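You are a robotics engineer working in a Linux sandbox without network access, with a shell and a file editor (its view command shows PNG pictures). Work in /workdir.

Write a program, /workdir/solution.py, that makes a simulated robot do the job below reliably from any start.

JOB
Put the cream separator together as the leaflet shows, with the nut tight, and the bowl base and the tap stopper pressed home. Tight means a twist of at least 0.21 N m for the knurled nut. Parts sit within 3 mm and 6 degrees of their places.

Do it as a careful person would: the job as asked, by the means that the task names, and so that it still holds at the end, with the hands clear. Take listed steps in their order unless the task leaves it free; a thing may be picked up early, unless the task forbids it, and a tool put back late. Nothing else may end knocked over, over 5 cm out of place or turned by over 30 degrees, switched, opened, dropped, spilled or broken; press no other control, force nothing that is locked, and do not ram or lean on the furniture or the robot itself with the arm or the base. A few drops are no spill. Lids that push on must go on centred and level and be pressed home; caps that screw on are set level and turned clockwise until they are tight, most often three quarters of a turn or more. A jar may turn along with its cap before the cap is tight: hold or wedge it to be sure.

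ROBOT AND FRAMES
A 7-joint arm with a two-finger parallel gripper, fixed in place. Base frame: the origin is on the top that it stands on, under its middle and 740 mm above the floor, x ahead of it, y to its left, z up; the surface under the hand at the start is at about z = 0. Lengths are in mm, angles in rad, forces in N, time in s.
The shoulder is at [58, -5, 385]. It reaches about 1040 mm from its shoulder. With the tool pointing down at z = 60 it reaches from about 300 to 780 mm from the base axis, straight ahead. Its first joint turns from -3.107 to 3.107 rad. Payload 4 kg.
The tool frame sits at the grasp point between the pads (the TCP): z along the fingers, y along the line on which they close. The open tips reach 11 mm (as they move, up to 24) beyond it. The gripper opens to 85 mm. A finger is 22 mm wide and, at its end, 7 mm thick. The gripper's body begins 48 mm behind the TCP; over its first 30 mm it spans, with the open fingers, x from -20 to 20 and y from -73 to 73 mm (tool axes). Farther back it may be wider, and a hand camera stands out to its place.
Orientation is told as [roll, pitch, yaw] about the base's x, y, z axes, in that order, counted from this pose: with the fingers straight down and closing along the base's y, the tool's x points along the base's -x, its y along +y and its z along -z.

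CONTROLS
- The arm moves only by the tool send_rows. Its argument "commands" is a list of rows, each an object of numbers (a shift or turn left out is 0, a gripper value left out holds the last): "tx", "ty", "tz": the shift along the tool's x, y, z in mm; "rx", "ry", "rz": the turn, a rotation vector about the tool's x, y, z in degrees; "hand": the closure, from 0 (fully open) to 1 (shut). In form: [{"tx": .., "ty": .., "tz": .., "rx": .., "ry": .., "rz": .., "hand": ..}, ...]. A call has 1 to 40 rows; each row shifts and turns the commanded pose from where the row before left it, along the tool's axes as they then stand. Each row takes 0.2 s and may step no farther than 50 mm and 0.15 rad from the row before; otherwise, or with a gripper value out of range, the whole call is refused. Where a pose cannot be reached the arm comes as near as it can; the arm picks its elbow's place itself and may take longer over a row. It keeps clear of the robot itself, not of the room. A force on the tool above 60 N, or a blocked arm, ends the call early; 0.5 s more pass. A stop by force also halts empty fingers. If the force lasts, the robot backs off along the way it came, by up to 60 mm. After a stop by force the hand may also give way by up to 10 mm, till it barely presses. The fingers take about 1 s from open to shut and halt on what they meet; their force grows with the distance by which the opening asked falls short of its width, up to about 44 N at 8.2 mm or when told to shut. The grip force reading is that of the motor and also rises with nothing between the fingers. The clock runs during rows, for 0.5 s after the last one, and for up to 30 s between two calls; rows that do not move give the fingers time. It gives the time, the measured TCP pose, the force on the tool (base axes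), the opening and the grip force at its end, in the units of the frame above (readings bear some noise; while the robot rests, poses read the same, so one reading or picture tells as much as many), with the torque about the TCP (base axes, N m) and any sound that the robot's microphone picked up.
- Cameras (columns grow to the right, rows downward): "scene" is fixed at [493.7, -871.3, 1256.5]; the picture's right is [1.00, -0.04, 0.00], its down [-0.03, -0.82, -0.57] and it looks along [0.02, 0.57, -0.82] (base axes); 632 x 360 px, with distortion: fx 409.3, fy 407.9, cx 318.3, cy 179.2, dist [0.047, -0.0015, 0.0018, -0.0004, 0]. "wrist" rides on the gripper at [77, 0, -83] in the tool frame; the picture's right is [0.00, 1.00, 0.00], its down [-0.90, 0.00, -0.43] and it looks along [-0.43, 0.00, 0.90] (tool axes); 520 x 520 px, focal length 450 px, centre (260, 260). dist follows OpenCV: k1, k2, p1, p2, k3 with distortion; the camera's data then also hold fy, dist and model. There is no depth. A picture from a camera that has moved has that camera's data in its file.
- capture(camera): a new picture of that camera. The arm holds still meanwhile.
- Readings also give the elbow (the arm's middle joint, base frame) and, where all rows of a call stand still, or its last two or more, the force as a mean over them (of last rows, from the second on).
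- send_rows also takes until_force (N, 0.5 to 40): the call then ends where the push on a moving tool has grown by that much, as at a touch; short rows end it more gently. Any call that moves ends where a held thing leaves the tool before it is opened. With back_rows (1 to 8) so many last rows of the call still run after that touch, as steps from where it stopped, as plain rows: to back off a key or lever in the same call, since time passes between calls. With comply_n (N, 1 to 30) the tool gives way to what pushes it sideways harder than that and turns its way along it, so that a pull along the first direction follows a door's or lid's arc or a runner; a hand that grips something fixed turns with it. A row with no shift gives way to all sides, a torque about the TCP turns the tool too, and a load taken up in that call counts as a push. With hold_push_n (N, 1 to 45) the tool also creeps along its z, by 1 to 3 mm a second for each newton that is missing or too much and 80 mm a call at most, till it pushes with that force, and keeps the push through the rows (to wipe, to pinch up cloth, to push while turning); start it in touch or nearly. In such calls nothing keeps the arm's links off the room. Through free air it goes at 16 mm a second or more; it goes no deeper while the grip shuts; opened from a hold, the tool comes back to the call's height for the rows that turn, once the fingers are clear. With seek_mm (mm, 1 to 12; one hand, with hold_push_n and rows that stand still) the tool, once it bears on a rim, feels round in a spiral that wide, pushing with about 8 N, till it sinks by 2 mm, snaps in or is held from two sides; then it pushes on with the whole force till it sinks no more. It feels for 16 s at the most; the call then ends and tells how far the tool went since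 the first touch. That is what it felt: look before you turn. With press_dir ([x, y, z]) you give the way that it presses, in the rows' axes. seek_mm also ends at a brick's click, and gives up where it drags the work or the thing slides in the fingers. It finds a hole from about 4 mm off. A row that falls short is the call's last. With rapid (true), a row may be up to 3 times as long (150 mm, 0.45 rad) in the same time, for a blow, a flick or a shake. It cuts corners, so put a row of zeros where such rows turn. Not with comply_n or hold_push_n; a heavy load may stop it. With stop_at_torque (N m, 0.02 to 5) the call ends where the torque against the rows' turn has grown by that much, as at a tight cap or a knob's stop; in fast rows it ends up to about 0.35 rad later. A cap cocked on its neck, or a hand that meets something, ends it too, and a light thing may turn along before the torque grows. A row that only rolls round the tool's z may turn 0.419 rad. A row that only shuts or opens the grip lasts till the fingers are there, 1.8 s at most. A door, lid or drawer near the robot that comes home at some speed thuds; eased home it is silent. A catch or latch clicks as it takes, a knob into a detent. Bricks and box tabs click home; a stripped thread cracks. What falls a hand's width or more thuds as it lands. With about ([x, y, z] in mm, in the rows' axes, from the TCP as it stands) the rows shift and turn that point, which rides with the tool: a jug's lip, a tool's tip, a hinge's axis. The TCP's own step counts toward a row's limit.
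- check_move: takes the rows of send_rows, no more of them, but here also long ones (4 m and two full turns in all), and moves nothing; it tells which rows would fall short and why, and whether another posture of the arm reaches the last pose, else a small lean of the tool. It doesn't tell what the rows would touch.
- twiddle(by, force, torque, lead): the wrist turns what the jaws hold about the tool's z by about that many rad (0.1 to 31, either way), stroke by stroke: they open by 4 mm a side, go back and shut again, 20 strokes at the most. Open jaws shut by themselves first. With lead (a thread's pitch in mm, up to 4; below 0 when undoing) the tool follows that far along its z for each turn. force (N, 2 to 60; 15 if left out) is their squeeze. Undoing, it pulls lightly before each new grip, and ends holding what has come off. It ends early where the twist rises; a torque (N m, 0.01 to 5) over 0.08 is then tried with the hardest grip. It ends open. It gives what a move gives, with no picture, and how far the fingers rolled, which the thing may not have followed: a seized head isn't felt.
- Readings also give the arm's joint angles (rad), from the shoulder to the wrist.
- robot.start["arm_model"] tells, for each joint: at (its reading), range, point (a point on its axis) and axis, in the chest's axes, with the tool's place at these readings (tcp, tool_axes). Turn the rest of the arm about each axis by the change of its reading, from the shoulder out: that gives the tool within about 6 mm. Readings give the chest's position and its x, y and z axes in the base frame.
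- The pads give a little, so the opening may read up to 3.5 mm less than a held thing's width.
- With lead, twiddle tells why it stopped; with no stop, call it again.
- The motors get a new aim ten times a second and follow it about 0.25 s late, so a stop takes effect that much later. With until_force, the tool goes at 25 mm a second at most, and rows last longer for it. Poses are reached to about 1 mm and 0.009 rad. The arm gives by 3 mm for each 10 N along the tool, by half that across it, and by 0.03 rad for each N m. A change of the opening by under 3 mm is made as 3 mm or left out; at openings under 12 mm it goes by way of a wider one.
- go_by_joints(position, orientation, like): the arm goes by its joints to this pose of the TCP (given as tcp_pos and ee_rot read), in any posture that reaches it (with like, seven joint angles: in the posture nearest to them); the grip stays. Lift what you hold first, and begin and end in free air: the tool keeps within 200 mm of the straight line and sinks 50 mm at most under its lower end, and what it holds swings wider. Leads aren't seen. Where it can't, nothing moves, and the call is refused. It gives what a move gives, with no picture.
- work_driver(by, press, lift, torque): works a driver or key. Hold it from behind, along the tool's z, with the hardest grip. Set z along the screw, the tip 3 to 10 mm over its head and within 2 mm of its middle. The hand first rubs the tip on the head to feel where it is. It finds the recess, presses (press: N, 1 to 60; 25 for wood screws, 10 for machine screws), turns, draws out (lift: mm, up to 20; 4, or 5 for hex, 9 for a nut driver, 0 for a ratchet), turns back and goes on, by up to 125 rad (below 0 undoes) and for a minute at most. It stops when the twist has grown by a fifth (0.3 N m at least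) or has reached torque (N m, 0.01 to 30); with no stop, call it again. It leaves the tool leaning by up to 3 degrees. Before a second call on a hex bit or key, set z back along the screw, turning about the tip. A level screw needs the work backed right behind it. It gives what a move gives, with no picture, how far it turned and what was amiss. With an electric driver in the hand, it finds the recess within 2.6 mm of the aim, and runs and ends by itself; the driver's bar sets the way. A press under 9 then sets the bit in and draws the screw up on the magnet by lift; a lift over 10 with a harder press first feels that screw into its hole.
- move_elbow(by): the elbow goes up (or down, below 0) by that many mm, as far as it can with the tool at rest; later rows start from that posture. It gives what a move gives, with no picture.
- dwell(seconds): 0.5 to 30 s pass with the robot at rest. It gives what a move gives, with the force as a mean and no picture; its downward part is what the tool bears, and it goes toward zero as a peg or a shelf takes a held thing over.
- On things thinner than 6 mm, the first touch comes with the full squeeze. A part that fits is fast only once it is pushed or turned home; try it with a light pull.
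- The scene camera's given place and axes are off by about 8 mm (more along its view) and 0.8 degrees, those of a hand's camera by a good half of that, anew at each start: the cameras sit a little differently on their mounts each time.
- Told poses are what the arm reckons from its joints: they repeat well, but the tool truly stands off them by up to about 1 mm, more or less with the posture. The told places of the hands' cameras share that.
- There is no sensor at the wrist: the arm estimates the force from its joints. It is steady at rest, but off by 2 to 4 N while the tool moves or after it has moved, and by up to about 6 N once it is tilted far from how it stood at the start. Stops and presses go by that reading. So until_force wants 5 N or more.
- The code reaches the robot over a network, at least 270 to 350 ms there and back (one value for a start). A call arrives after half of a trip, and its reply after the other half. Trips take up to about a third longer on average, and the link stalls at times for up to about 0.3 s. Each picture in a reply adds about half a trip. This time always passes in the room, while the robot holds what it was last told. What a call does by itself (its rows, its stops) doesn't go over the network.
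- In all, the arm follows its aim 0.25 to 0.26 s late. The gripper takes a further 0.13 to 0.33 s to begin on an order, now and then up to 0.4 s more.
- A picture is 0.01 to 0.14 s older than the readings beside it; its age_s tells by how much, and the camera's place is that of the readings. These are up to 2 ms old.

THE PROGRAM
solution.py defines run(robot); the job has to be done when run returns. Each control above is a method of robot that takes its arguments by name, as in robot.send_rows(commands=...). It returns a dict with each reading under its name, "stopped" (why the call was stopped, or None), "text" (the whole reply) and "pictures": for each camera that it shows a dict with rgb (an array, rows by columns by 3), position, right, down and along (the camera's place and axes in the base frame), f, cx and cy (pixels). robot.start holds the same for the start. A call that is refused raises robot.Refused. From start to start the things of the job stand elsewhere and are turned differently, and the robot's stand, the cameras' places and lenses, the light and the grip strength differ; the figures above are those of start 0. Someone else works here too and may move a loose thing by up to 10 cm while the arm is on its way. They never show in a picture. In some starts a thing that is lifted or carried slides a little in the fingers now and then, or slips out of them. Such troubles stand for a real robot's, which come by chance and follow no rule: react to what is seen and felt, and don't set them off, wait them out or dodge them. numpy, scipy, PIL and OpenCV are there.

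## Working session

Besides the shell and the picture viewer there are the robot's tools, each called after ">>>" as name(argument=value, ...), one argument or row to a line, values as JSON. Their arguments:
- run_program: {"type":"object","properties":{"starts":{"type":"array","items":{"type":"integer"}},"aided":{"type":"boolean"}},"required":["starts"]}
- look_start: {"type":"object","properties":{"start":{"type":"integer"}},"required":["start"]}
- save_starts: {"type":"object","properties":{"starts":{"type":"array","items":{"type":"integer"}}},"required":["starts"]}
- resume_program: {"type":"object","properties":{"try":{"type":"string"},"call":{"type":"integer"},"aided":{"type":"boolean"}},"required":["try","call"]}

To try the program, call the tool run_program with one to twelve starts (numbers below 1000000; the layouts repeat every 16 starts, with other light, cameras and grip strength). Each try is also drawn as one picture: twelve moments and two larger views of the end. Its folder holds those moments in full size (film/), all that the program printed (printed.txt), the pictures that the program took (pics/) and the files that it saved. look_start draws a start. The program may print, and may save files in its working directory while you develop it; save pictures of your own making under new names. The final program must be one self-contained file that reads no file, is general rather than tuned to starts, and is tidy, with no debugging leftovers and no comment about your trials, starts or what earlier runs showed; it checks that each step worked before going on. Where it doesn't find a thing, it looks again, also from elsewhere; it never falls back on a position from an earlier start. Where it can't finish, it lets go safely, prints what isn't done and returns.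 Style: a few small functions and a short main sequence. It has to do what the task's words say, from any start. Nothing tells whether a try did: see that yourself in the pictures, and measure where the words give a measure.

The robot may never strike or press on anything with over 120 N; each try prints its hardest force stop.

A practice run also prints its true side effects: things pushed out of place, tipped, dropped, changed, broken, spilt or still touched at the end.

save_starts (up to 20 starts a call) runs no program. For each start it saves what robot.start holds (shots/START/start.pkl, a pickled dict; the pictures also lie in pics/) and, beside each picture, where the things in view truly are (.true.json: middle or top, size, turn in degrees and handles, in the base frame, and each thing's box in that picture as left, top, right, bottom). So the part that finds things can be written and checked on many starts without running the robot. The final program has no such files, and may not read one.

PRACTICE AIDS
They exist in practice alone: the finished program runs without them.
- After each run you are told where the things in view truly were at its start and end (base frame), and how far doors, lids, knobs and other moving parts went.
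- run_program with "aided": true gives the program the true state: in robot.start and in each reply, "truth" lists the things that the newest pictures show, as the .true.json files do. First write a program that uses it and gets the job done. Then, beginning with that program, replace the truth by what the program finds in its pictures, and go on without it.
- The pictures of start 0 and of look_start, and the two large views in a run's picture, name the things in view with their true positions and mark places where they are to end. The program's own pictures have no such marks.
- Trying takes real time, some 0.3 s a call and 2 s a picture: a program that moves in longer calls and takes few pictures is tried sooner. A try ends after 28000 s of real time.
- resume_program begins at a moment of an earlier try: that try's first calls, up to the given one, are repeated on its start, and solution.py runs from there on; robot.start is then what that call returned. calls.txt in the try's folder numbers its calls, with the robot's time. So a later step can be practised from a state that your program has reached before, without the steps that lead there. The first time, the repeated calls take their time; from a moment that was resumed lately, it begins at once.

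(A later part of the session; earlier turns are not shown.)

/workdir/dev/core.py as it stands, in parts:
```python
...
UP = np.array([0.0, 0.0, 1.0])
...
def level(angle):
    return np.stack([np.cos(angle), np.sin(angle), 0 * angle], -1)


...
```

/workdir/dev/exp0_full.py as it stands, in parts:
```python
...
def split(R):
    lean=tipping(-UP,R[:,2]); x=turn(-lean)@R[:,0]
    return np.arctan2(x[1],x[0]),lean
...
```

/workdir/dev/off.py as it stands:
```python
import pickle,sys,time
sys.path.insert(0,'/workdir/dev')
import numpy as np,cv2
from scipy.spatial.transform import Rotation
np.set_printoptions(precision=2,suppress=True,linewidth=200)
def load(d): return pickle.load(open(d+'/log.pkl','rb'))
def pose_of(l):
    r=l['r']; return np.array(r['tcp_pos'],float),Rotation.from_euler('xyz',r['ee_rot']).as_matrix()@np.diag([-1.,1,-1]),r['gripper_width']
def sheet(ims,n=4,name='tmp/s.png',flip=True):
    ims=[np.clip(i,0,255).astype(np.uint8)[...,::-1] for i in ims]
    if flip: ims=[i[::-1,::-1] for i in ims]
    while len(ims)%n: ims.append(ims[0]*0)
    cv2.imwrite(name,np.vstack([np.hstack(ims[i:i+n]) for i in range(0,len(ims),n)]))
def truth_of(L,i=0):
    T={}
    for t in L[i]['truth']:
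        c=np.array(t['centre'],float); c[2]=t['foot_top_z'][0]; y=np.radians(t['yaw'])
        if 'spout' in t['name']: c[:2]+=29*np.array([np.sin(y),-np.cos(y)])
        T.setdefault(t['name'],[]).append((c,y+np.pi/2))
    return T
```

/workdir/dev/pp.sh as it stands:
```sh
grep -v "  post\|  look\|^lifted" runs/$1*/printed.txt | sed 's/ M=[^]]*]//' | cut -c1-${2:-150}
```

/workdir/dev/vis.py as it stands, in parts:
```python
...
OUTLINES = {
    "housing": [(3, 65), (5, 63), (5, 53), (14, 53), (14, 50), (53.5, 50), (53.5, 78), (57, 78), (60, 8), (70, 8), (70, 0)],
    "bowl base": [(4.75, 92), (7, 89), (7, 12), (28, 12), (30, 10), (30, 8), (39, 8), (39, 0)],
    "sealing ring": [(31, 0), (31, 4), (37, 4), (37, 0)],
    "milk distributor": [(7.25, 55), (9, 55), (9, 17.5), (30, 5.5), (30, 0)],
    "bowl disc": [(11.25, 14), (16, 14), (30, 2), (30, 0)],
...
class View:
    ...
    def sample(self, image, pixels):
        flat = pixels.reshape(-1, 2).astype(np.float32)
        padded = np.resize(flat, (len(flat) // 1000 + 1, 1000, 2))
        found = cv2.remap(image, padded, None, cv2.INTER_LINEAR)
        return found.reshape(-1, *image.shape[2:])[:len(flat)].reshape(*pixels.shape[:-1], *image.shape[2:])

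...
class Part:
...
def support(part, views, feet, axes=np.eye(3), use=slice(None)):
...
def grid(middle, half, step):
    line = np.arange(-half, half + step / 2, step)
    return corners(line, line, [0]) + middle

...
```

```bash
cd /workdir; cat >> dev/vis.py <<'E'

GREY = (0.03, -0.13, 0.22)
PAINT = {"housing": (35, 50, 0.5, -0.15, 0.3), "bowl base": (20, 12, *GREY), "sealing ring": (34, 4, 0.06, -0.17, 0.3), "milk distributor": (20, 11, 0.25, -1.0, 0.4),
         "bowl disc": (23, 8, *GREY), "top disc": (23, 8, *GREY), "bowl hood": (15, 68, *GREY), "knurled nut": (11, 11, 0.2, -0.75, 0.65), "milk spout": (47, 10, -0.3, 0.2, 0.25),
         "cream spout": (44, 10.5, 0.14, -0.75, 0.35), "float chamber": (41, 10, *GREY), "float": (17, 11, 0.5, -0.55, 0.35), "milk tank": (35, 10, *GREY)}

def tinted(part, view, feet):
    r, z, red, blue, slack = PAINT[part.name]
    pixels = view.pixels(feet[:, None] + level(np.arange(8) * np.pi / 4) * r + UP * z)
    logs = np.log(view.sample(view.rgb, pixels) + 1)
    near = np.hypot(logs[..., 0] - logs[..., 1] - red, logs[..., 2] - logs[..., 1] - blue) < slack
    clear = view.sample(view.clear, pixels)
    return (near * clear).sum(1) > 0.6 * clear.sum(1)

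def likeness(part, views, feet):
    found, seen = np.zeros(len(feet)), np.full(len(feet), 0.3)
    use = slice(None, None, len(part.points) // 60 + 1)
    for view in views:
        inside = np.flatnonzero(view.sample(view.clear, view.pixels(feet + UP * part.z.max())) > 0.5)
        seen[inside] += 1
        inside = inside[tinted(part, view, feet[inside])]
        for some in np.array_split(inside, len(inside) // 2000 + 1):
            found[some] += support(part, [view], feet[some], use=use)
    return found / seen
E
sed -i 's/padded = np.resize(flat, (len(flat) \/\/ 1000 + 1, 1000, 2))/padded = np.pad(flat, ((0, 1000 - len(flat) % 1000), (0, 0))).reshape(-1, 1000, 2)/' dev/vis.py
cat > tmp/a.py <<'E'
import sys; sys.path.insert(0,'dev')
from off import *; from vis import *
cal=pickle.load(open('data/cal.pkl','rb'))
for s in map(int,sys.argv[1:]):
    L=load(f'data/s{s}'); H,m=cal[s]; t=time.time()
    V=[View(l['pic'],*pose_of(l),m) for l in L[:12]]
    T=truth_of(L); T['housing']=[(H,0)]
    G=grid(H*[1,1,0],620,2.5); r=np.linalg.norm(G,axis=1); G=G[(r>200)&(r<1050)]
    line=''
    for n in OUTLINES:
        z=T[n][0][0][2] if n in T else 0
        F=G+UP*z; sc=likeness(Part(n),V,F)
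        if n in T:
            d=np.min([np.linalg.norm(F-c,axis=1) for c,_ in T[n]],0); tr=min(sc[np.linalg.norm(F-c,axis=1)<4].max() for c,_ in T[n])
        else:
            d=np.linalg.norm(F-F[sc.argmax()],axis=1); tr=sc.max()
        line+=f' {n.split()[-1][:4] if "spout" not in n else n[:4]} {tr*100:.0f}/{sc[d>25].max()*100:.0f}'
        if n not in T: line+=f'@{F[sc.argmax()][0]:.0f},{F[sc.argmax()][1]:.0f}'
    print(s,line,round(time.time()-t),flush=True)
E
export OMP_NUM_THREADS=1 OPENBLAS_NUM_THREADS=1; python3 tmp/a.py 0 1 2 3 4 5 6 7 > tmp/o1 2>&1 & python3 tmp/a.py 8 9 10 11 12 13 14 15 > tmp/o2 2>&1; wait; cat tmp/o1 tmp/o2 | cut -c1-220
```

```text
0  hous 50/9 base 70/33@672,46 ring 58/53 dist 64/11 disc 58/61 disc 68/55 hood 56/26 nut 66/33@825,98 milk 63/22 crea 68/12 cham 68/25 floa 56/21 tank 67/22 11
1  hous 65/9 base 65/34@745,9 ring 56/55 dist 66/12 disc 55/61 disc 69/57 hood 58/24 nut 75/32@468,154 milk 61/22 crea 70/17 cham 65/21 floa 48/24 tank 52/21 13
2  hous 53/11 base 63/33@537,529 ring 61/50 dist 67/11 disc 59/63 disc 70/61 hood 58/24 nut 53/37@222,417 milk 61/24 crea 71/14 cham 66/19 floa 48/22 tank 59/23 10
3  hous 50/11 base 65/33@708,-14 ring 62/50 dist 67/13 disc 58/61 disc 70/57 hood 54/24 nut 69/29@603,48 milk 58/20 crea 68/11 cham 65/15 floa 56/12 tank 53/21 11
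4  hous 55/14 base 63/35@728,18 ring 53/49 dist 67/14 disc 56/59 disc 67/60 hood 54/24 nut 48/45@655,-99 milk 64/5 crea 71/18 cham 69/23 floa 51/25 tank 58/22 18
5  hous 66/10 base 60/36@726,1 ring 62/50 dist 67/14 disc 59/61 disc 70/58 hood 58/25 nut 73/31@561,116 milk 59/12 crea 72/15 cham 66/21 floa 50/24 tank 49/20 17
6  hous 65/8 base 66/37@678,-44 ring 60/54 dist 69/12 disc 57/61 disc 73/60 hood 54/34 nut 71/36@576,-32 milk 66/13 crea 71/17 cham 70/30 floa 58/22 tank 49/18 18
7  hous 66/9 base 60/34@686,-99 ring 57/55 dist 70/11 disc 48/63 disc 71/57 hood 63/31 nut 71/39@566,-104 milk 67/5 crea 69/19 cham 69/23 floa 55/22 tank 51/19 18
8  hous 66/14 base 58/34@730,11 ring 54/48 dist 64/11 disc 53/61 disc 68/55 hood 55/23 nut 53/37@655,-129 milk 64/16 crea 71/21 cham 66/21 floa 57/20 tank 54/22 14
9  hous 53/11 base 58/34@906,169 ring 62/47 dist 72/12 disc 59/60 disc 64/61 hood 57/23 nut 49/36@603,-101 milk 67/25 crea 70/15 cham 68/27 floa 54/14 tank 58/21 11
10  hous 66/9 base 69/34@704,-21 ring 64/51 dist 67/13 disc 56/63 disc 70/61 hood 64/25 nut 74/32@487,176 milk 68/18 crea 69/13 cham 67/16 floa 57/19 tank 47/19 11
11  hous 66/11 base 64/35@702,-14 ring 61/53 dist 65/12 disc 57/64 disc 72/56 hood 54/27 nut 72/34@474,159 milk 59/20 crea 68/10 cham 69/26 floa 55/21 tank 49/20 11
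12  hous 50/9 base 68/33@710,-55 ring 65/54 dist 71/12 disc 59/64 disc 69/56 hood 56/24 nut 70/28@597,10 milk 64/19 crea 70/13 cham 70/25 floa 58/21 tank 57/20 13
13  hous 66/9 base 59/36@760,37 ring 57/51 dist 69/11 disc 55/59 disc 66/59 hood 55/24 nut 35/33@602,-8 milk 63/13 crea 68/17 cham 63/22 floa 47/26 tank 55/21 15
14  hous 55/8 base 64/36@730,-49 ring 54/50 dist 66/12 disc 56/63 disc 71/57 hood 52/24 nut 67/44@555,-177 milk 63/12 crea 71/17 cham 67/23 floa 55/23 tank 59/21 16
15  hous 67/12 base 70/35@693,42 ring 61/53 dist 67/11 disc 53/64 disc 72/62 hood 54/26 nut 72/39@428,-45 milk 68/14 crea 68/14 cham 65/24 floa 50/22 tank 59/20 17
```

```bash
cd /workdir; cat > tmp/b.py <<'E'
import sys; sys.path.insert(0,'dev')
from off import *
ims=[]
for s in (13,4,9,2):
    L=load(f'data/s{s}'); ims+=[L[i]['pic']['rgb'] for i in (4,5,8,9)]
sheet(ims,4)
E
python3 tmp/b.py
```

```text
(no output)
```

View /workdir/tmp/s.png

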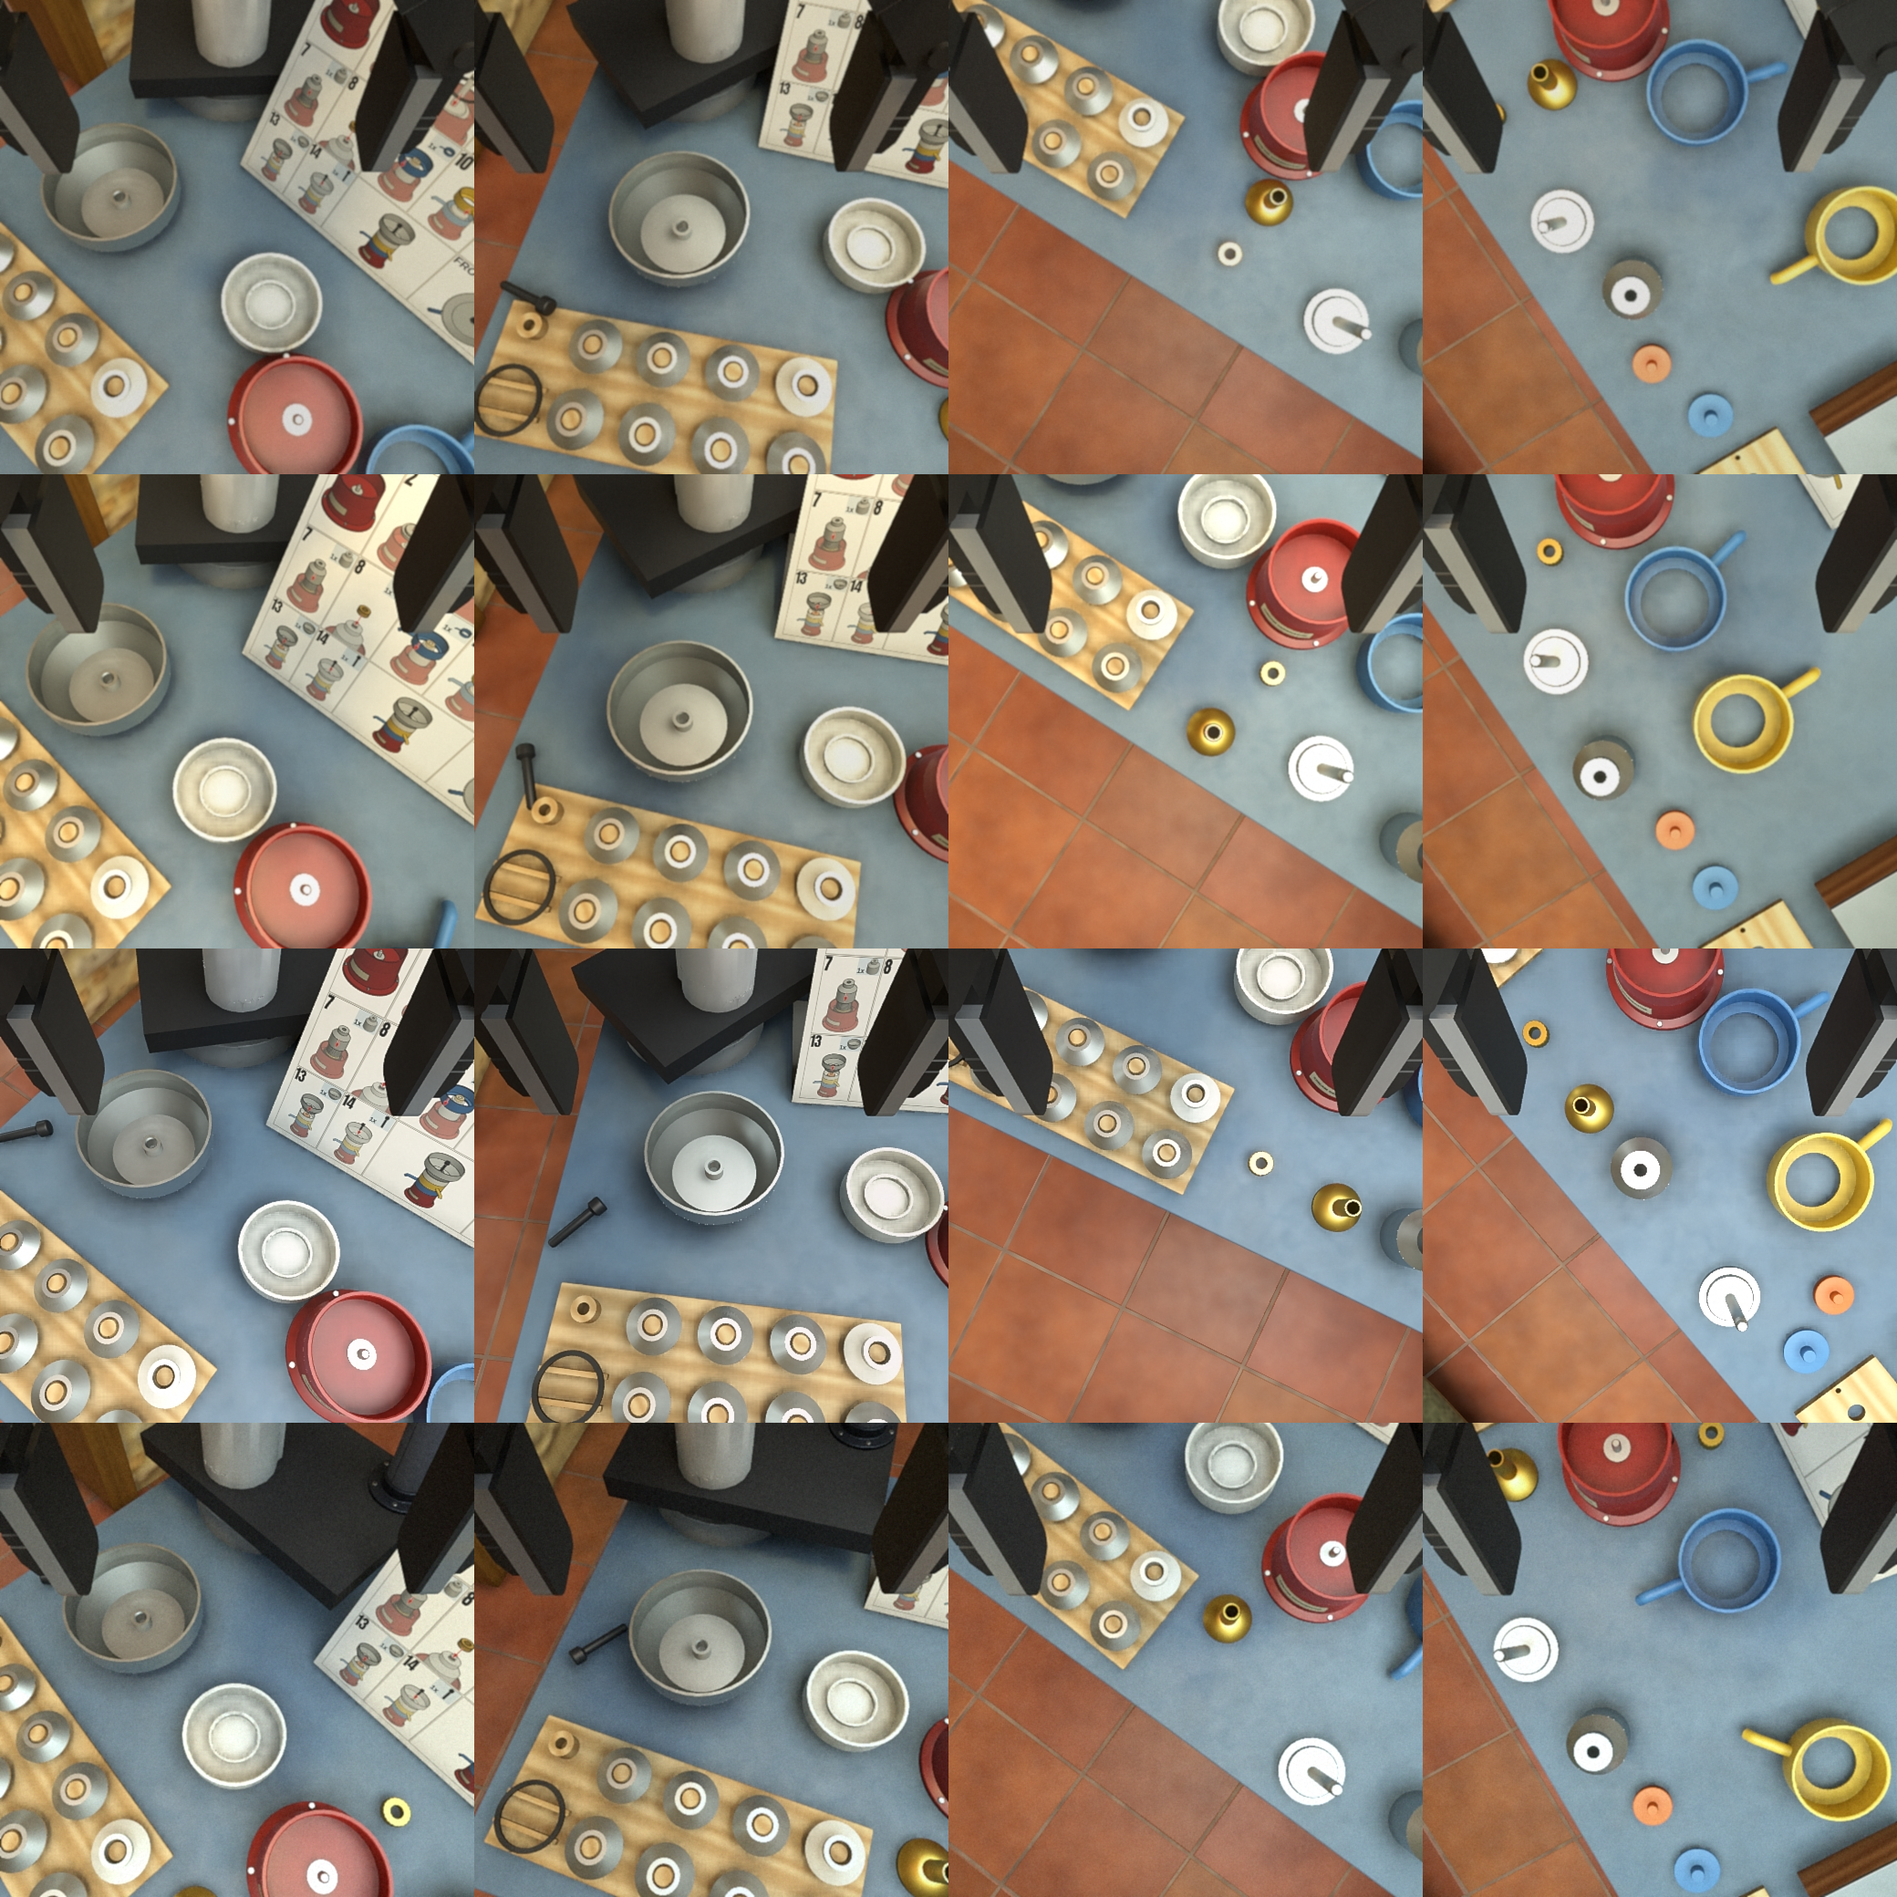

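```bash
cd /workdir; cat >> dev/vis.py <<'E'

def tint_at(views, points, facing=None):
    """Mean log colour of points over the views that show them."""
    total, count = 0, 1e-6
    for view in views:
        pixels = view.pixels(points)
        weight = view.sample(view.clear, pixels)
        if facing is not None:
            rays = view.at - points
            weight = weight * ((rays * facing).sum(-1) > 0.2 * np.linalg.norm(rays, axis=-1))
        total, count = total + weight[..., None] * np.log(view.sample(view.rgb, pixels) + 1), count + weight
    return total / count[..., None]

def front_of(views, foot):
    angles = np.radians(np.arange(360.0)); out = level(angles)
    def pale(r, z):
        logs = tint_at(views, foot + out * r + UP * z, out)
        redness = logs[:, 0] - logs[:, 1]
        return (np.median(redness[logs[:, 0] > 0]) - redness) * (logs[:, 0] > 0) , logs[:,1]
    return [pale(59,z) for z in range(8,78)]+[pale(r,z) for z in (9,10,11) for r in np.arange(58,73)]
E
cat > tmp/b.py <<'E'
import sys; sys.path.insert(0,'dev')
from off import *; from vis import *
cal=pickle.load(open('data/cal.pkl','rb')); ims=[]
for s in range(0,16,2):
    L=load(f'data/s{s}'); H,m=cal[s]
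    V=[View(l['pic'],*pose_of(l),m) for l in L]
    a=np.radians(np.arange(-180,180,.5)); out=level(a)
    rows=[tint_at(V,H+out*(60-3*(z-8)/70)+UP*z,out) for z in np.arange(78,8,-.5)]+[tint_at(V,H+out*r+UP*10,out) for r in np.arange(58,73,.5)]
    ims.append(np.exp(np.array(rows)))
sheet(ims,2,flip=False)
E
python3 tmp/b.py
```

```text
(no output)
```

View /workdir/tmp/s.png

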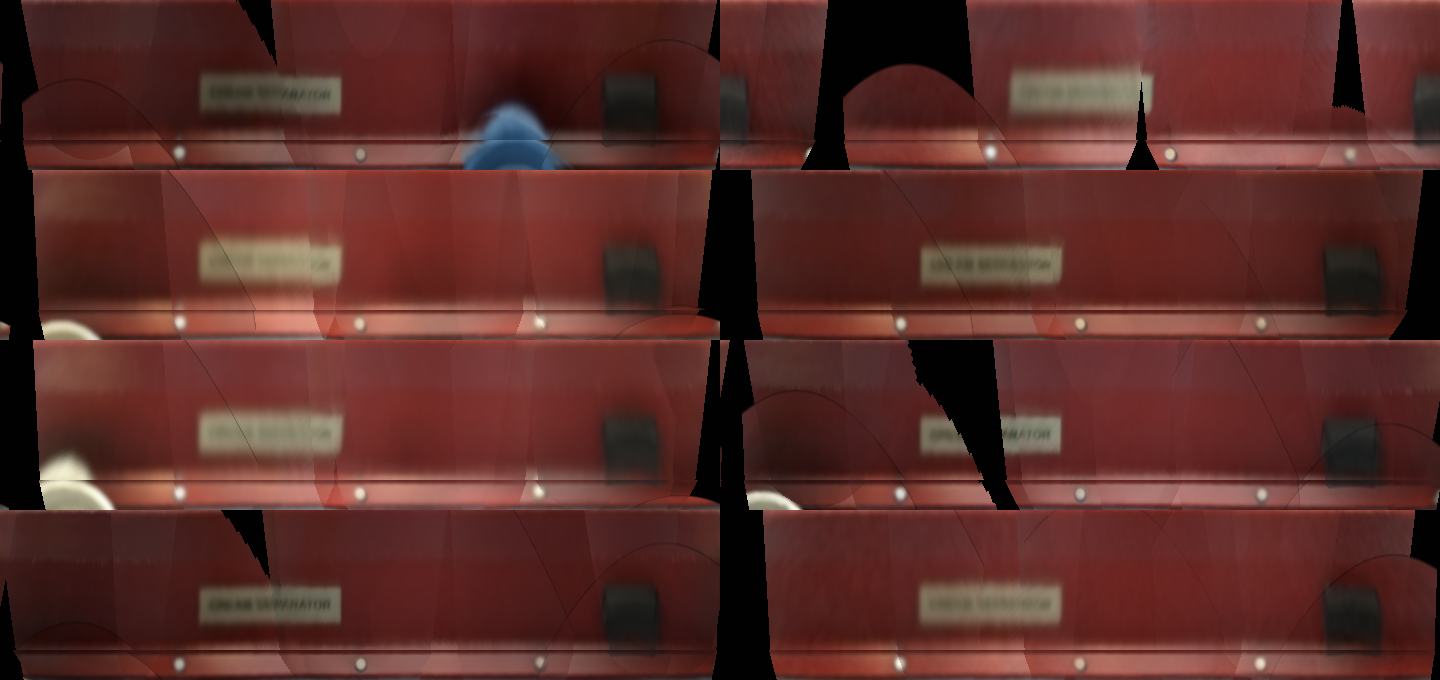

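```bash
cd /workdir; python3 - <<'E'
s=open('dev/vis.py').read()
i=s.index('def front_of')
s=s[:i]+'''def front_of(views, foot):
    """The way that the housing's label faces, between two of its screws."""
    angles = np.radians(np.arange(360.0))
    out = level(angles)
    wall, flange = (tint_at(views, foot + out * r + UP * z, out)[:, 1] for r, z in ((59, 35), (65, 10)))
    label = np.where(wall > 0, wall - np.median(wall[wall > 0]), 0).clip(0, 0.6)
    screw = (flange - np.maximum(np.roll(flange, 4), np.roll(flange, -4))).clip(0, 0.5) * (np.roll(flange, 4) * np.roll(flange, -4) > 0)
    score = sum(np.roll(label, k) for k in range(-35, 36)) + sum(np.roll(screw, k + 45) for k in range(0, 360, 90)) * 5
    return angles[score.argmax()]
'''
open('dev/vis.py','w').write(s)
E
cat > tmp/b.py <<'E'
import sys; sys.path.insert(0,'dev')
from off import *; from vis import *
cal=pickle.load(open('data/cal.pkl','rb')); ims=[]
for s in range(0,16):
    L=load(f'data/s{s}'); H,m=cal[s]
    V=[View(l['pic'],*pose_of(l),m) for l in L]
    f=front_of(V,H); print(s,np.degrees(f).round(),end='; ')
    u,v=np.meshgrid(np.arange(-600,600,2.),np.arange(-300,400,2.))
    P=H+u[...,None]*level(f+np.pi/2)+v[...,None]*level(f)
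    im=np.exp(tint_at([V[i] for i in (0,4,5,6,7,8,9,10)],P)).astype(np.uint8).copy()
    for k in (-100,-150,-200): cv2.line(im,(0,150+k//2),(600,150+k//2),(255,0,255),1)
    cv2.putText(im,str(s),(10,340),0,.7,(0,255,255),2)
    ims.append(im)
sheet(ims,3,flip=False)
E
python3 tmp/b.py
```

```text
0 315.0; 1 315.0; 2 0.0; 3 315.0; 4 315.0; 5 315.0; 6 316.0; 7 315.0; 8 314.0; 9 315.0; 10 315.0; 11 315.0; 12 315.0; 13 315.0; 14 315.0; 15 315.0; 
```

View /workdir/tmp/s.png

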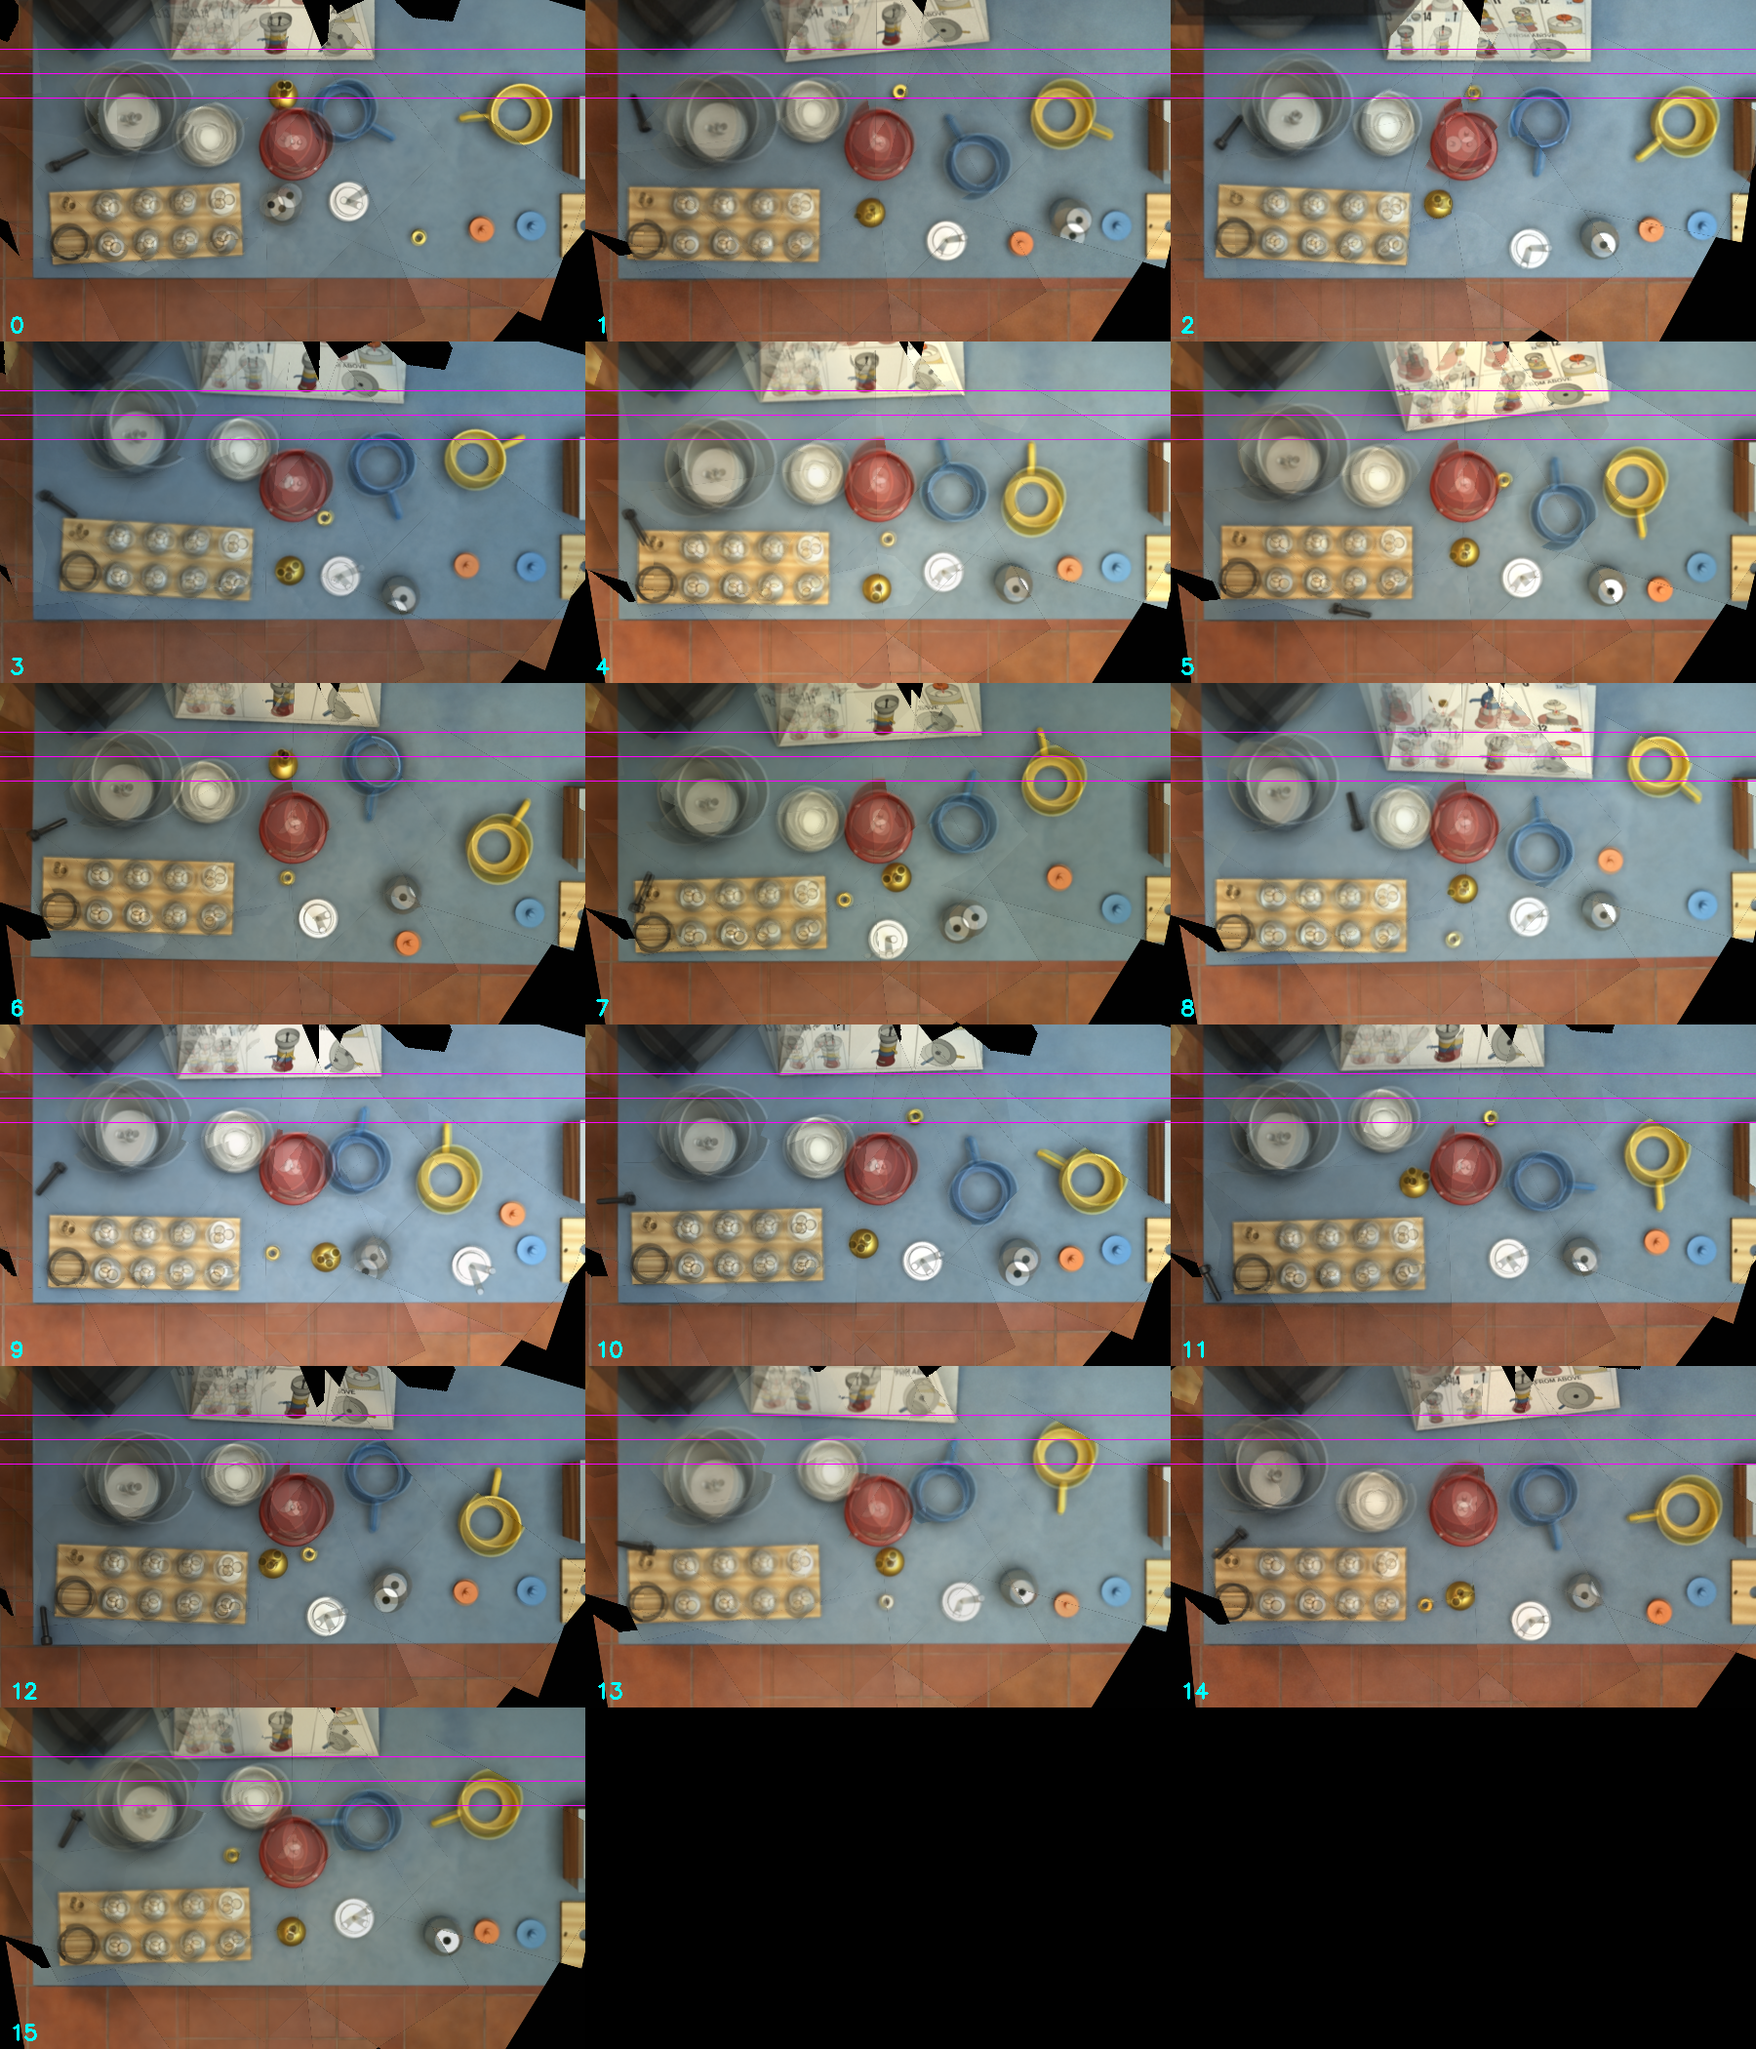

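```bash
cd /workdir; for r in 010 016 018 020 022; do echo "== $r"; sed -n '/^def run/,$p' runs/${r}_start0/solution.py; done | cut -c1-220; bash dev/pp.sh 022 190; bash dev/pp.sh 010 170 | head -12; bash dev/pp.sh 018 400
```

```text
== 010
def run(robot):
    A=Arm(robot)
    A.move([520,0,330],tool_axes(0.0))
    h=pick(A,'base',(671.76,45.74),62,14,0.07,gap=25,squeeze=14)
    place(A,'base',h,0,53,30,14,0.1,force=30)
    A.move(H+UP*200)
    press(A,146)
    A.grip(85); look(A,'base pressed')
    h=pick(A,'sealing ring',(332.81,-416.37),16,66,np.radians(48),lean=-0.4,gap=19,squeeze=4)
    tell(look(A,'ring lifted'),'sealing ring')
    place(A,'sealing ring',h,18,61,90,66,0.1,gap=14)
    A.grip(38); A.move([423,104,200],tool_axes(-0.8)); A.move([423,104,70]); T=look(A,'dist'); tell(T,'milk distributor')
    A.move([423,104,200]); T=look(A,'dist'); tell(T,'milk distributor')
== 016
def run(robot):
    global say,tell
    A=Arm(robot)
    hd=np.radians(48); c=np.array([332.81,-416.37,0]); lean=0.7
    h=pick(A,'sealing ring',c+level(hd)*9,22,6,hd,lean=lean,gap=9,squeeze=6,off=34,safe=90)
    T=look(A,'held'); tell(T,'sealing ring')
    t=[t for t in T if t['name']=='sealing ring'][0]
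    off=A.axes.T@(np.array(t['centre'])-A.point)
    R=tool_axes(1.7,lean); p=H+UP*70-R@off
    A.move(at_height(A.point,200)); A.move(at_height(p,200),R); A.move(p+UP*90); tell(look(A,'above'),'sealing ring')
    A.move(p+UP*70-level(1.7)*12); A.send(p+UP*40-level(1.7)*12,until_force=5); say(A,'a');  A.send(p+UP*8,until_force=5); say(A,'b'); A.send(p-UP*3,until_force=5); say(A,'c')
    tell(look(A,'down'),'sealing ring'); A.grip(16); tell(look(A,'open'),'sealing ring'); q=A.point
    A.move(q+UP*40-level(1.7)*15); A.move(q+UP*100-level(1.7)*15);tell(look(A,'placed'),'sealing ring')
    c=(423.78,104.66)
    for k in range(2):
        h=pick(A,'milk distributor',c,35,18,-0.8,gap=20)
        if A.opening>14: break
        A.move([400,60,250]); T=look(A,'find')
        c=[t['centre'] for t in T if t['name']=='milk distributor'][0]; print('moved to',c)
    place(A,'milk distributor',h,0,65,85,18,0.1)
    D=[(545.2,-187.6),(493.1,-245.6),(440.9,-303.5),(388.6,-361.5),(332.2,-310.7),(384.5,-252.7),(436.6,-194.8),(488.6,-136.8)]
    s0,t0=say,tell
    for i,xy in enumerate(D):
        say,tell=((lambda *a:0),(lambda *a:0)) if i<7 else (s0,t0)
        nm='bowl disc' if i<7 else 'top disc'
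        h=pick(A,nm,xy,17,60,np.radians(3),gap=12)
        place(A,nm,h,20,max(72+4*i,84),150-max(72+4*i,84),60,0.1,gap=8,over=0 if i<4 else 4)
        tell(look(A,'x') if i==7 else [],'bowl disc')
    h=pick(A,'bowl hood',(584,-52.15),57,42,0,gap=14)
    place(A,'bowl hood',h,0,65,90,42,0.1)
    h=pick(A,'nut',(824.2,99.4),3.5,28,0.13,lean=0.2,gap=16)
    place(A,'nut',h,0,136,25,28,0.1,force=6)
== 018
def run(robot):
    A=Arm(robot)
    for k in range(2):
        r=A.note(robot.twiddle(by=20,force=20,torque=0.3,lead=1.5)); print(r['text'][:900].replace('\n',' | ')); say(A,'tw'); look(A,'tw')
    A.aim=A.point,A.axes
    A.move(H+UP*220); A.move(H+UP*220,tool_axes(0.1)); look(A,'done')
== 020
def run(robot):
    A=Arm(robot); d=np.radians
    A.move([520,0,400],tool_axes(0))
    for k,hd in enumerate((0,-1.57)):
        A.move([400,-330,480],tool_axes(hd,0.0,0.0)); cv2.imwrite(f'hand{k}.png',robot.capture(camera='scene')['pictures']['scene']['rgb'][...,::-1])
    A.move([520,0,400],tool_axes(0))
    h=pick(A,'milk spout',(539.3,166.5),21.5,5,d(70),gap=13,squeeze=9,off=55,safe=220)
    place(A,'milk spout',h,0,73,80,5,d(70-124.5),gap=9)
    h=pick(A,'cream spout',(783.8,412.4),27,5,d(-8),lean=0.45,gap=13,squeeze=9,off=55,safe=220)
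    place(A,'cream spout',h,0,109.5,50,5,d(-8+158.5),gap=9)
    h=pick(A,'float chamber',(380.7,-66.7),19,5,d(-45),gap=13,squeeze=9,off=-55,safe=240)
    place(A,'float chamber',h,0,149.5,30,5,0.1,gap=9)
    h=pick(A,'float',(902.6,200.9),18,13,d(13),lean=0.55,gap=14,safe=240)
    place(A,'float',h,0,159.5,35,13,1.7,gap=9)
    h=pick(A,'milk tank',(243.2,-151.6),48,4,d(-45),gap=14,squeeze=9,off=-78.5,safe=280)
    place(A,'milk tank',h,0,181.5,30,5,0.1,gap=9)
== 022
def run(robot):
    A=Arm(robot); d=np.radians
    A.move(at_height(A.point,330)); A.grip(38)
    g=np.array([200.5,-326.5,11.]); R=tool_axes(d(-108.7),-0.5)
    p=g-R[:,2]*(24-8)
    A.move(at_height(p,330),R); A.move(p+UP*40); look(A,'before'); A.send(p,until_force=8); say(A,'down'); print(A.reply['joint angles'],posture(p,R))
    A.grip(0); say(A,'grip'); look(A,'gripped'); A.move(p+UP*30,step=10); A.move(at_height(p,330))
    R=tool_axes(-1.4,1.0); T=np.array([513,47,0])
    p=T+UP*(201+72)-R[:,2]*16
    A.move(at_height(p,360),R); A.move(p+UP*10); tell(look(A,'held'),'tap stopper'); print(A.reply['joint angles'],posture(p,R))
    A.send(p-UP*25,step=5,until_force=6); say(A,'in'); tell(look(A,'in'),'tap stopper')
    A.grip(36); tell(look(A,'open'),'tap stopper'); A.move(A.point+UP*60); tell(look(A,'away'),'tap stopper')
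    A.grip(0); R=tool_axes(0.1); A.move(T+UP*330,R); A.move(T+UP*305,R)
    for f in (10,20,30,40):
        A.send(T+UP*255,step=5,until_force=f); say(A,f'press {f}'); A.move(T+UP*305); tell(look(A,'pressed'),'tap stopper')
down       t=779.3 p=[ 197.2 -334.2   25.5] F=[-0.6, -0.7, 0.7] w=38.1 g=0.0 stop=False 
[-1.449, 1.068, -0.091, 1.7, -0.22, 0.827, -0.326] (np.float64(491.25362312699747), np.float64(-0.323746991268919), np.float64(0.8441403187278244), np.float64(-0.24526286525442292))
grip       t=781.1 p=[ 197.2 -334.3   26.4] F=[-2.3, -2.0, 3.6] w=21.7 g=43.8 stop=False 
   TRUTH tap stopper [514.0, 47.0, 251.0] 93.0 1 [210.0, 291.0]
[0.565, 0.789, -0.161, 1.581, 0.916, 1.534, -2.529] (np.float64(520.9046380986573), np.float64(0.8459507057446533), np.float64(1.4464644007182916), np.float64(-2.4877564325274566))
in         t=795.5 p=[511.3  60.8 266.2] F=[0.6, 0.3, -0.1] w=21.7 g=43.5 stop=True 
   TRUTH tap stopper [514.0, 47.0, 224.0] 93.0 0 [184.0, 264.0]
   TRUTH tap stopper [514.0, 47.0, 224.0] 93.0 0 [184.0, 264.0]
   TRUTH tap stopper [514.0, 47.0, 224.0] 93.0 0 [184.0, 264.0]
press 10   t=809.4 p=[514.  47. 288.] F=[-1.2, 0.8, 0.5] w=0.0 g=33.5 stop=True 
   TRUTH tap stopper [514.0, 47.0, 224.0] 93.0 0 [184.0, 264.0]
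press 20   t=813.1 p=[513.1  47.1 287. ] F=[-0.3, -0.1, 0.5] w=0.0 g=31.5 stop=True {'heard': 'snap'}
   TRUTH tap stopper [514.0, 46.0, 223.0] 93.0 0 [183.0, 263.0]
press 30   t=817.2 p=[512.3  46.  287.1] F=[-1.0, 0.6, 1.2] w=0.0 g=31.6 stop=True 
   TRUTH tap stopper [514.0, 47.0, 223.0] 93.0 0 [183.0, 263.0]
press 40   t=821.3 p=[513.3  47.6 286.9] F=[-2.5, 0.4, 3.6] w=0.0 g=34.0 stop=True 
   TRUTH tap stopper [514.0, 47.0, 223.0] 93.0 0 [183.0, 263.0]
base down  t=13.5 p=[671.   44.7  86.5] F=[-0.4, 0.3, -0.5] w=39.5 g=0.0 stop=None 
grip       t=15.3 p=[671.1  44.9  87. ] F=[-0.5, 0.9, -0.1] w=14.0 g=43.5 stop=None {'mean force': [-0.38, 0.54, -0.36]}
   expect z 139.48043145279965 post [461.01  -0.     0.62  -0.  ] [0.016, 0.656, -0.129, 1.792, 0.127, 0.703, -0.115]
seat       t=25.7 p=[512.7  46.1 136.3] F=[0.3, 0.2, -2.8] w=14.0 g=43.9 stop=stopped in row 5: the force on the tool changed by as much as was asked; the commanded pose 
open       t=27.1 p=[512.6  44.6 137.6] F=[-0.9, 0.3, -1.1] w=24.1 g=0.0 stop=None {'mean force': [-0.49, 0.28, -1.89]}
press      t=34.8 p=[512.2  45.4 168.8] F=[-2.7, 0.1, 2.6] w=0.0 g=33.9 stop=stopped in row 4: the force on the tool changed by as much as was asked; the commanded pose n
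up         t=35.9 p=[512.   45.6 205.7] F=[-0.7, 0.2, -0.8] w=0.0 g=35.3 stop=None 
sealing ring down t=48.7 p=[ 337.4 -410.8   32.2] F=[-0.8, 0.6, 0.3] w=85.0 g=0.2 stop=None 
grip       t=50.3 p=[ 337.3 -410.8   32.4] F=[-0.5, 0.7, 0.1] w=62.6 g=1.2 stop=None {'mean force': [-0.68, 0.68, 0.31]}
   TRUTH sealing ring [333.0, -416.0, 20.0] 48.0 0 [18.0, 22.0]
   TRUTH sealing ring [333.0, -416.0, 20.0] 48.0 0 [18.0, 22.0]
   TRUTH sealing ring [333.0, -416.0, 20.0] 48.0 0 [18.0, 22.0]
clock: 583.6 | tcp_pos: [512.6, 45.9, 159.9] | ee_rot: [-0.014, -0.005, 0.799] | ft_force: [-1.0, 0.1, -0.2] | mean force: [-0.94, 0.18, -0.24] | moment: [-0.13, -0.11, -0.03] | gripper_width: 43.8 | grip_force: 0.2 | joint angles: [0.531, 0.733, 0.653, 1.84, -0.616, 0.766, -1.89] | elbow: [308.9, 138.0, 695.0] | chest position: [0.0, 0.0, 384.8] | chest axes: [[1.0, 0.0, 0.0], [0.0, 1.0, 0.0], [0
tw         t=583.6 p=[512.6  45.9 159.9] F=[-1.0, 0.1, -0.2] w=43.8 g=0.2 stop=True {'fingers rolled': 6.126, 'strokes': 4}
clock: 596.3 | tcp_pos: [512.8, 46.1, 160.0] | ee_rot: [-0.012, -0.007, 0.799] | ft_force: [-0.7, 0.0, 0.2] | mean force: [-0.71, 0.08, 0.18] | moment: [-0.09, -0.14, 0.01] | gripper_width: 44.8 | grip_force: 0.0 | joint angles: [0.531, 0.733, 0.653, 1.838, -0.616, 0.768, -1.89] | elbow: [308.9, 138.0, 695.0] | chest position: [0.0, 0.0, 384.8] | chest axes: [[1.0, 0.0, 0.0], [0.0, 1.0, 0.0], [0.0
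tw         t=596.3 p=[512.8  46.1 160. ] F=[-0.7, 0.0, 0.2] w=44.8 g=0.0 stop=True {'fingers rolled': 0.0, 'strokes': 2}
```

```bash
cd /workdir; cat > tmp/b.py <<'E'
import sys; sys.path.insert(0,'dev')
from off import *; from vis import *
cal=pickle.load(open('data/cal.pkl','rb')); ims=[]
s=14
L=load(f'data/s{s}'); H,m=cal[s]
V=[View(l['pic'],*pose_of(l),m) for l in L]
for z in (60,90,120,150,180,210):
    x,y=np.meshgrid(np.arange(-100,350,1.),np.arange(-300,300,1.),indexing='ij')
    P=np.stack([x,y,x*0+z],-1)
    im=(255*(np.exp(tint_at([V[i] for i in (2,3,4,5,6)],P))/255)**.5).astype(np.uint8).copy()
    for k in range(0,600,100): cv2.line(im,(k,0),(k,450),(255,0,255),1); cv2.line(im,(0,k),(600,k),(255,0,255),1)
    cv2.putText(im,str(z),(10,440),0,.7,(0,255,255),2)
    ims.append(im)
sheet(ims,3,flip=False)
E
python3 tmp/b.py
```

```text
(no output)
```

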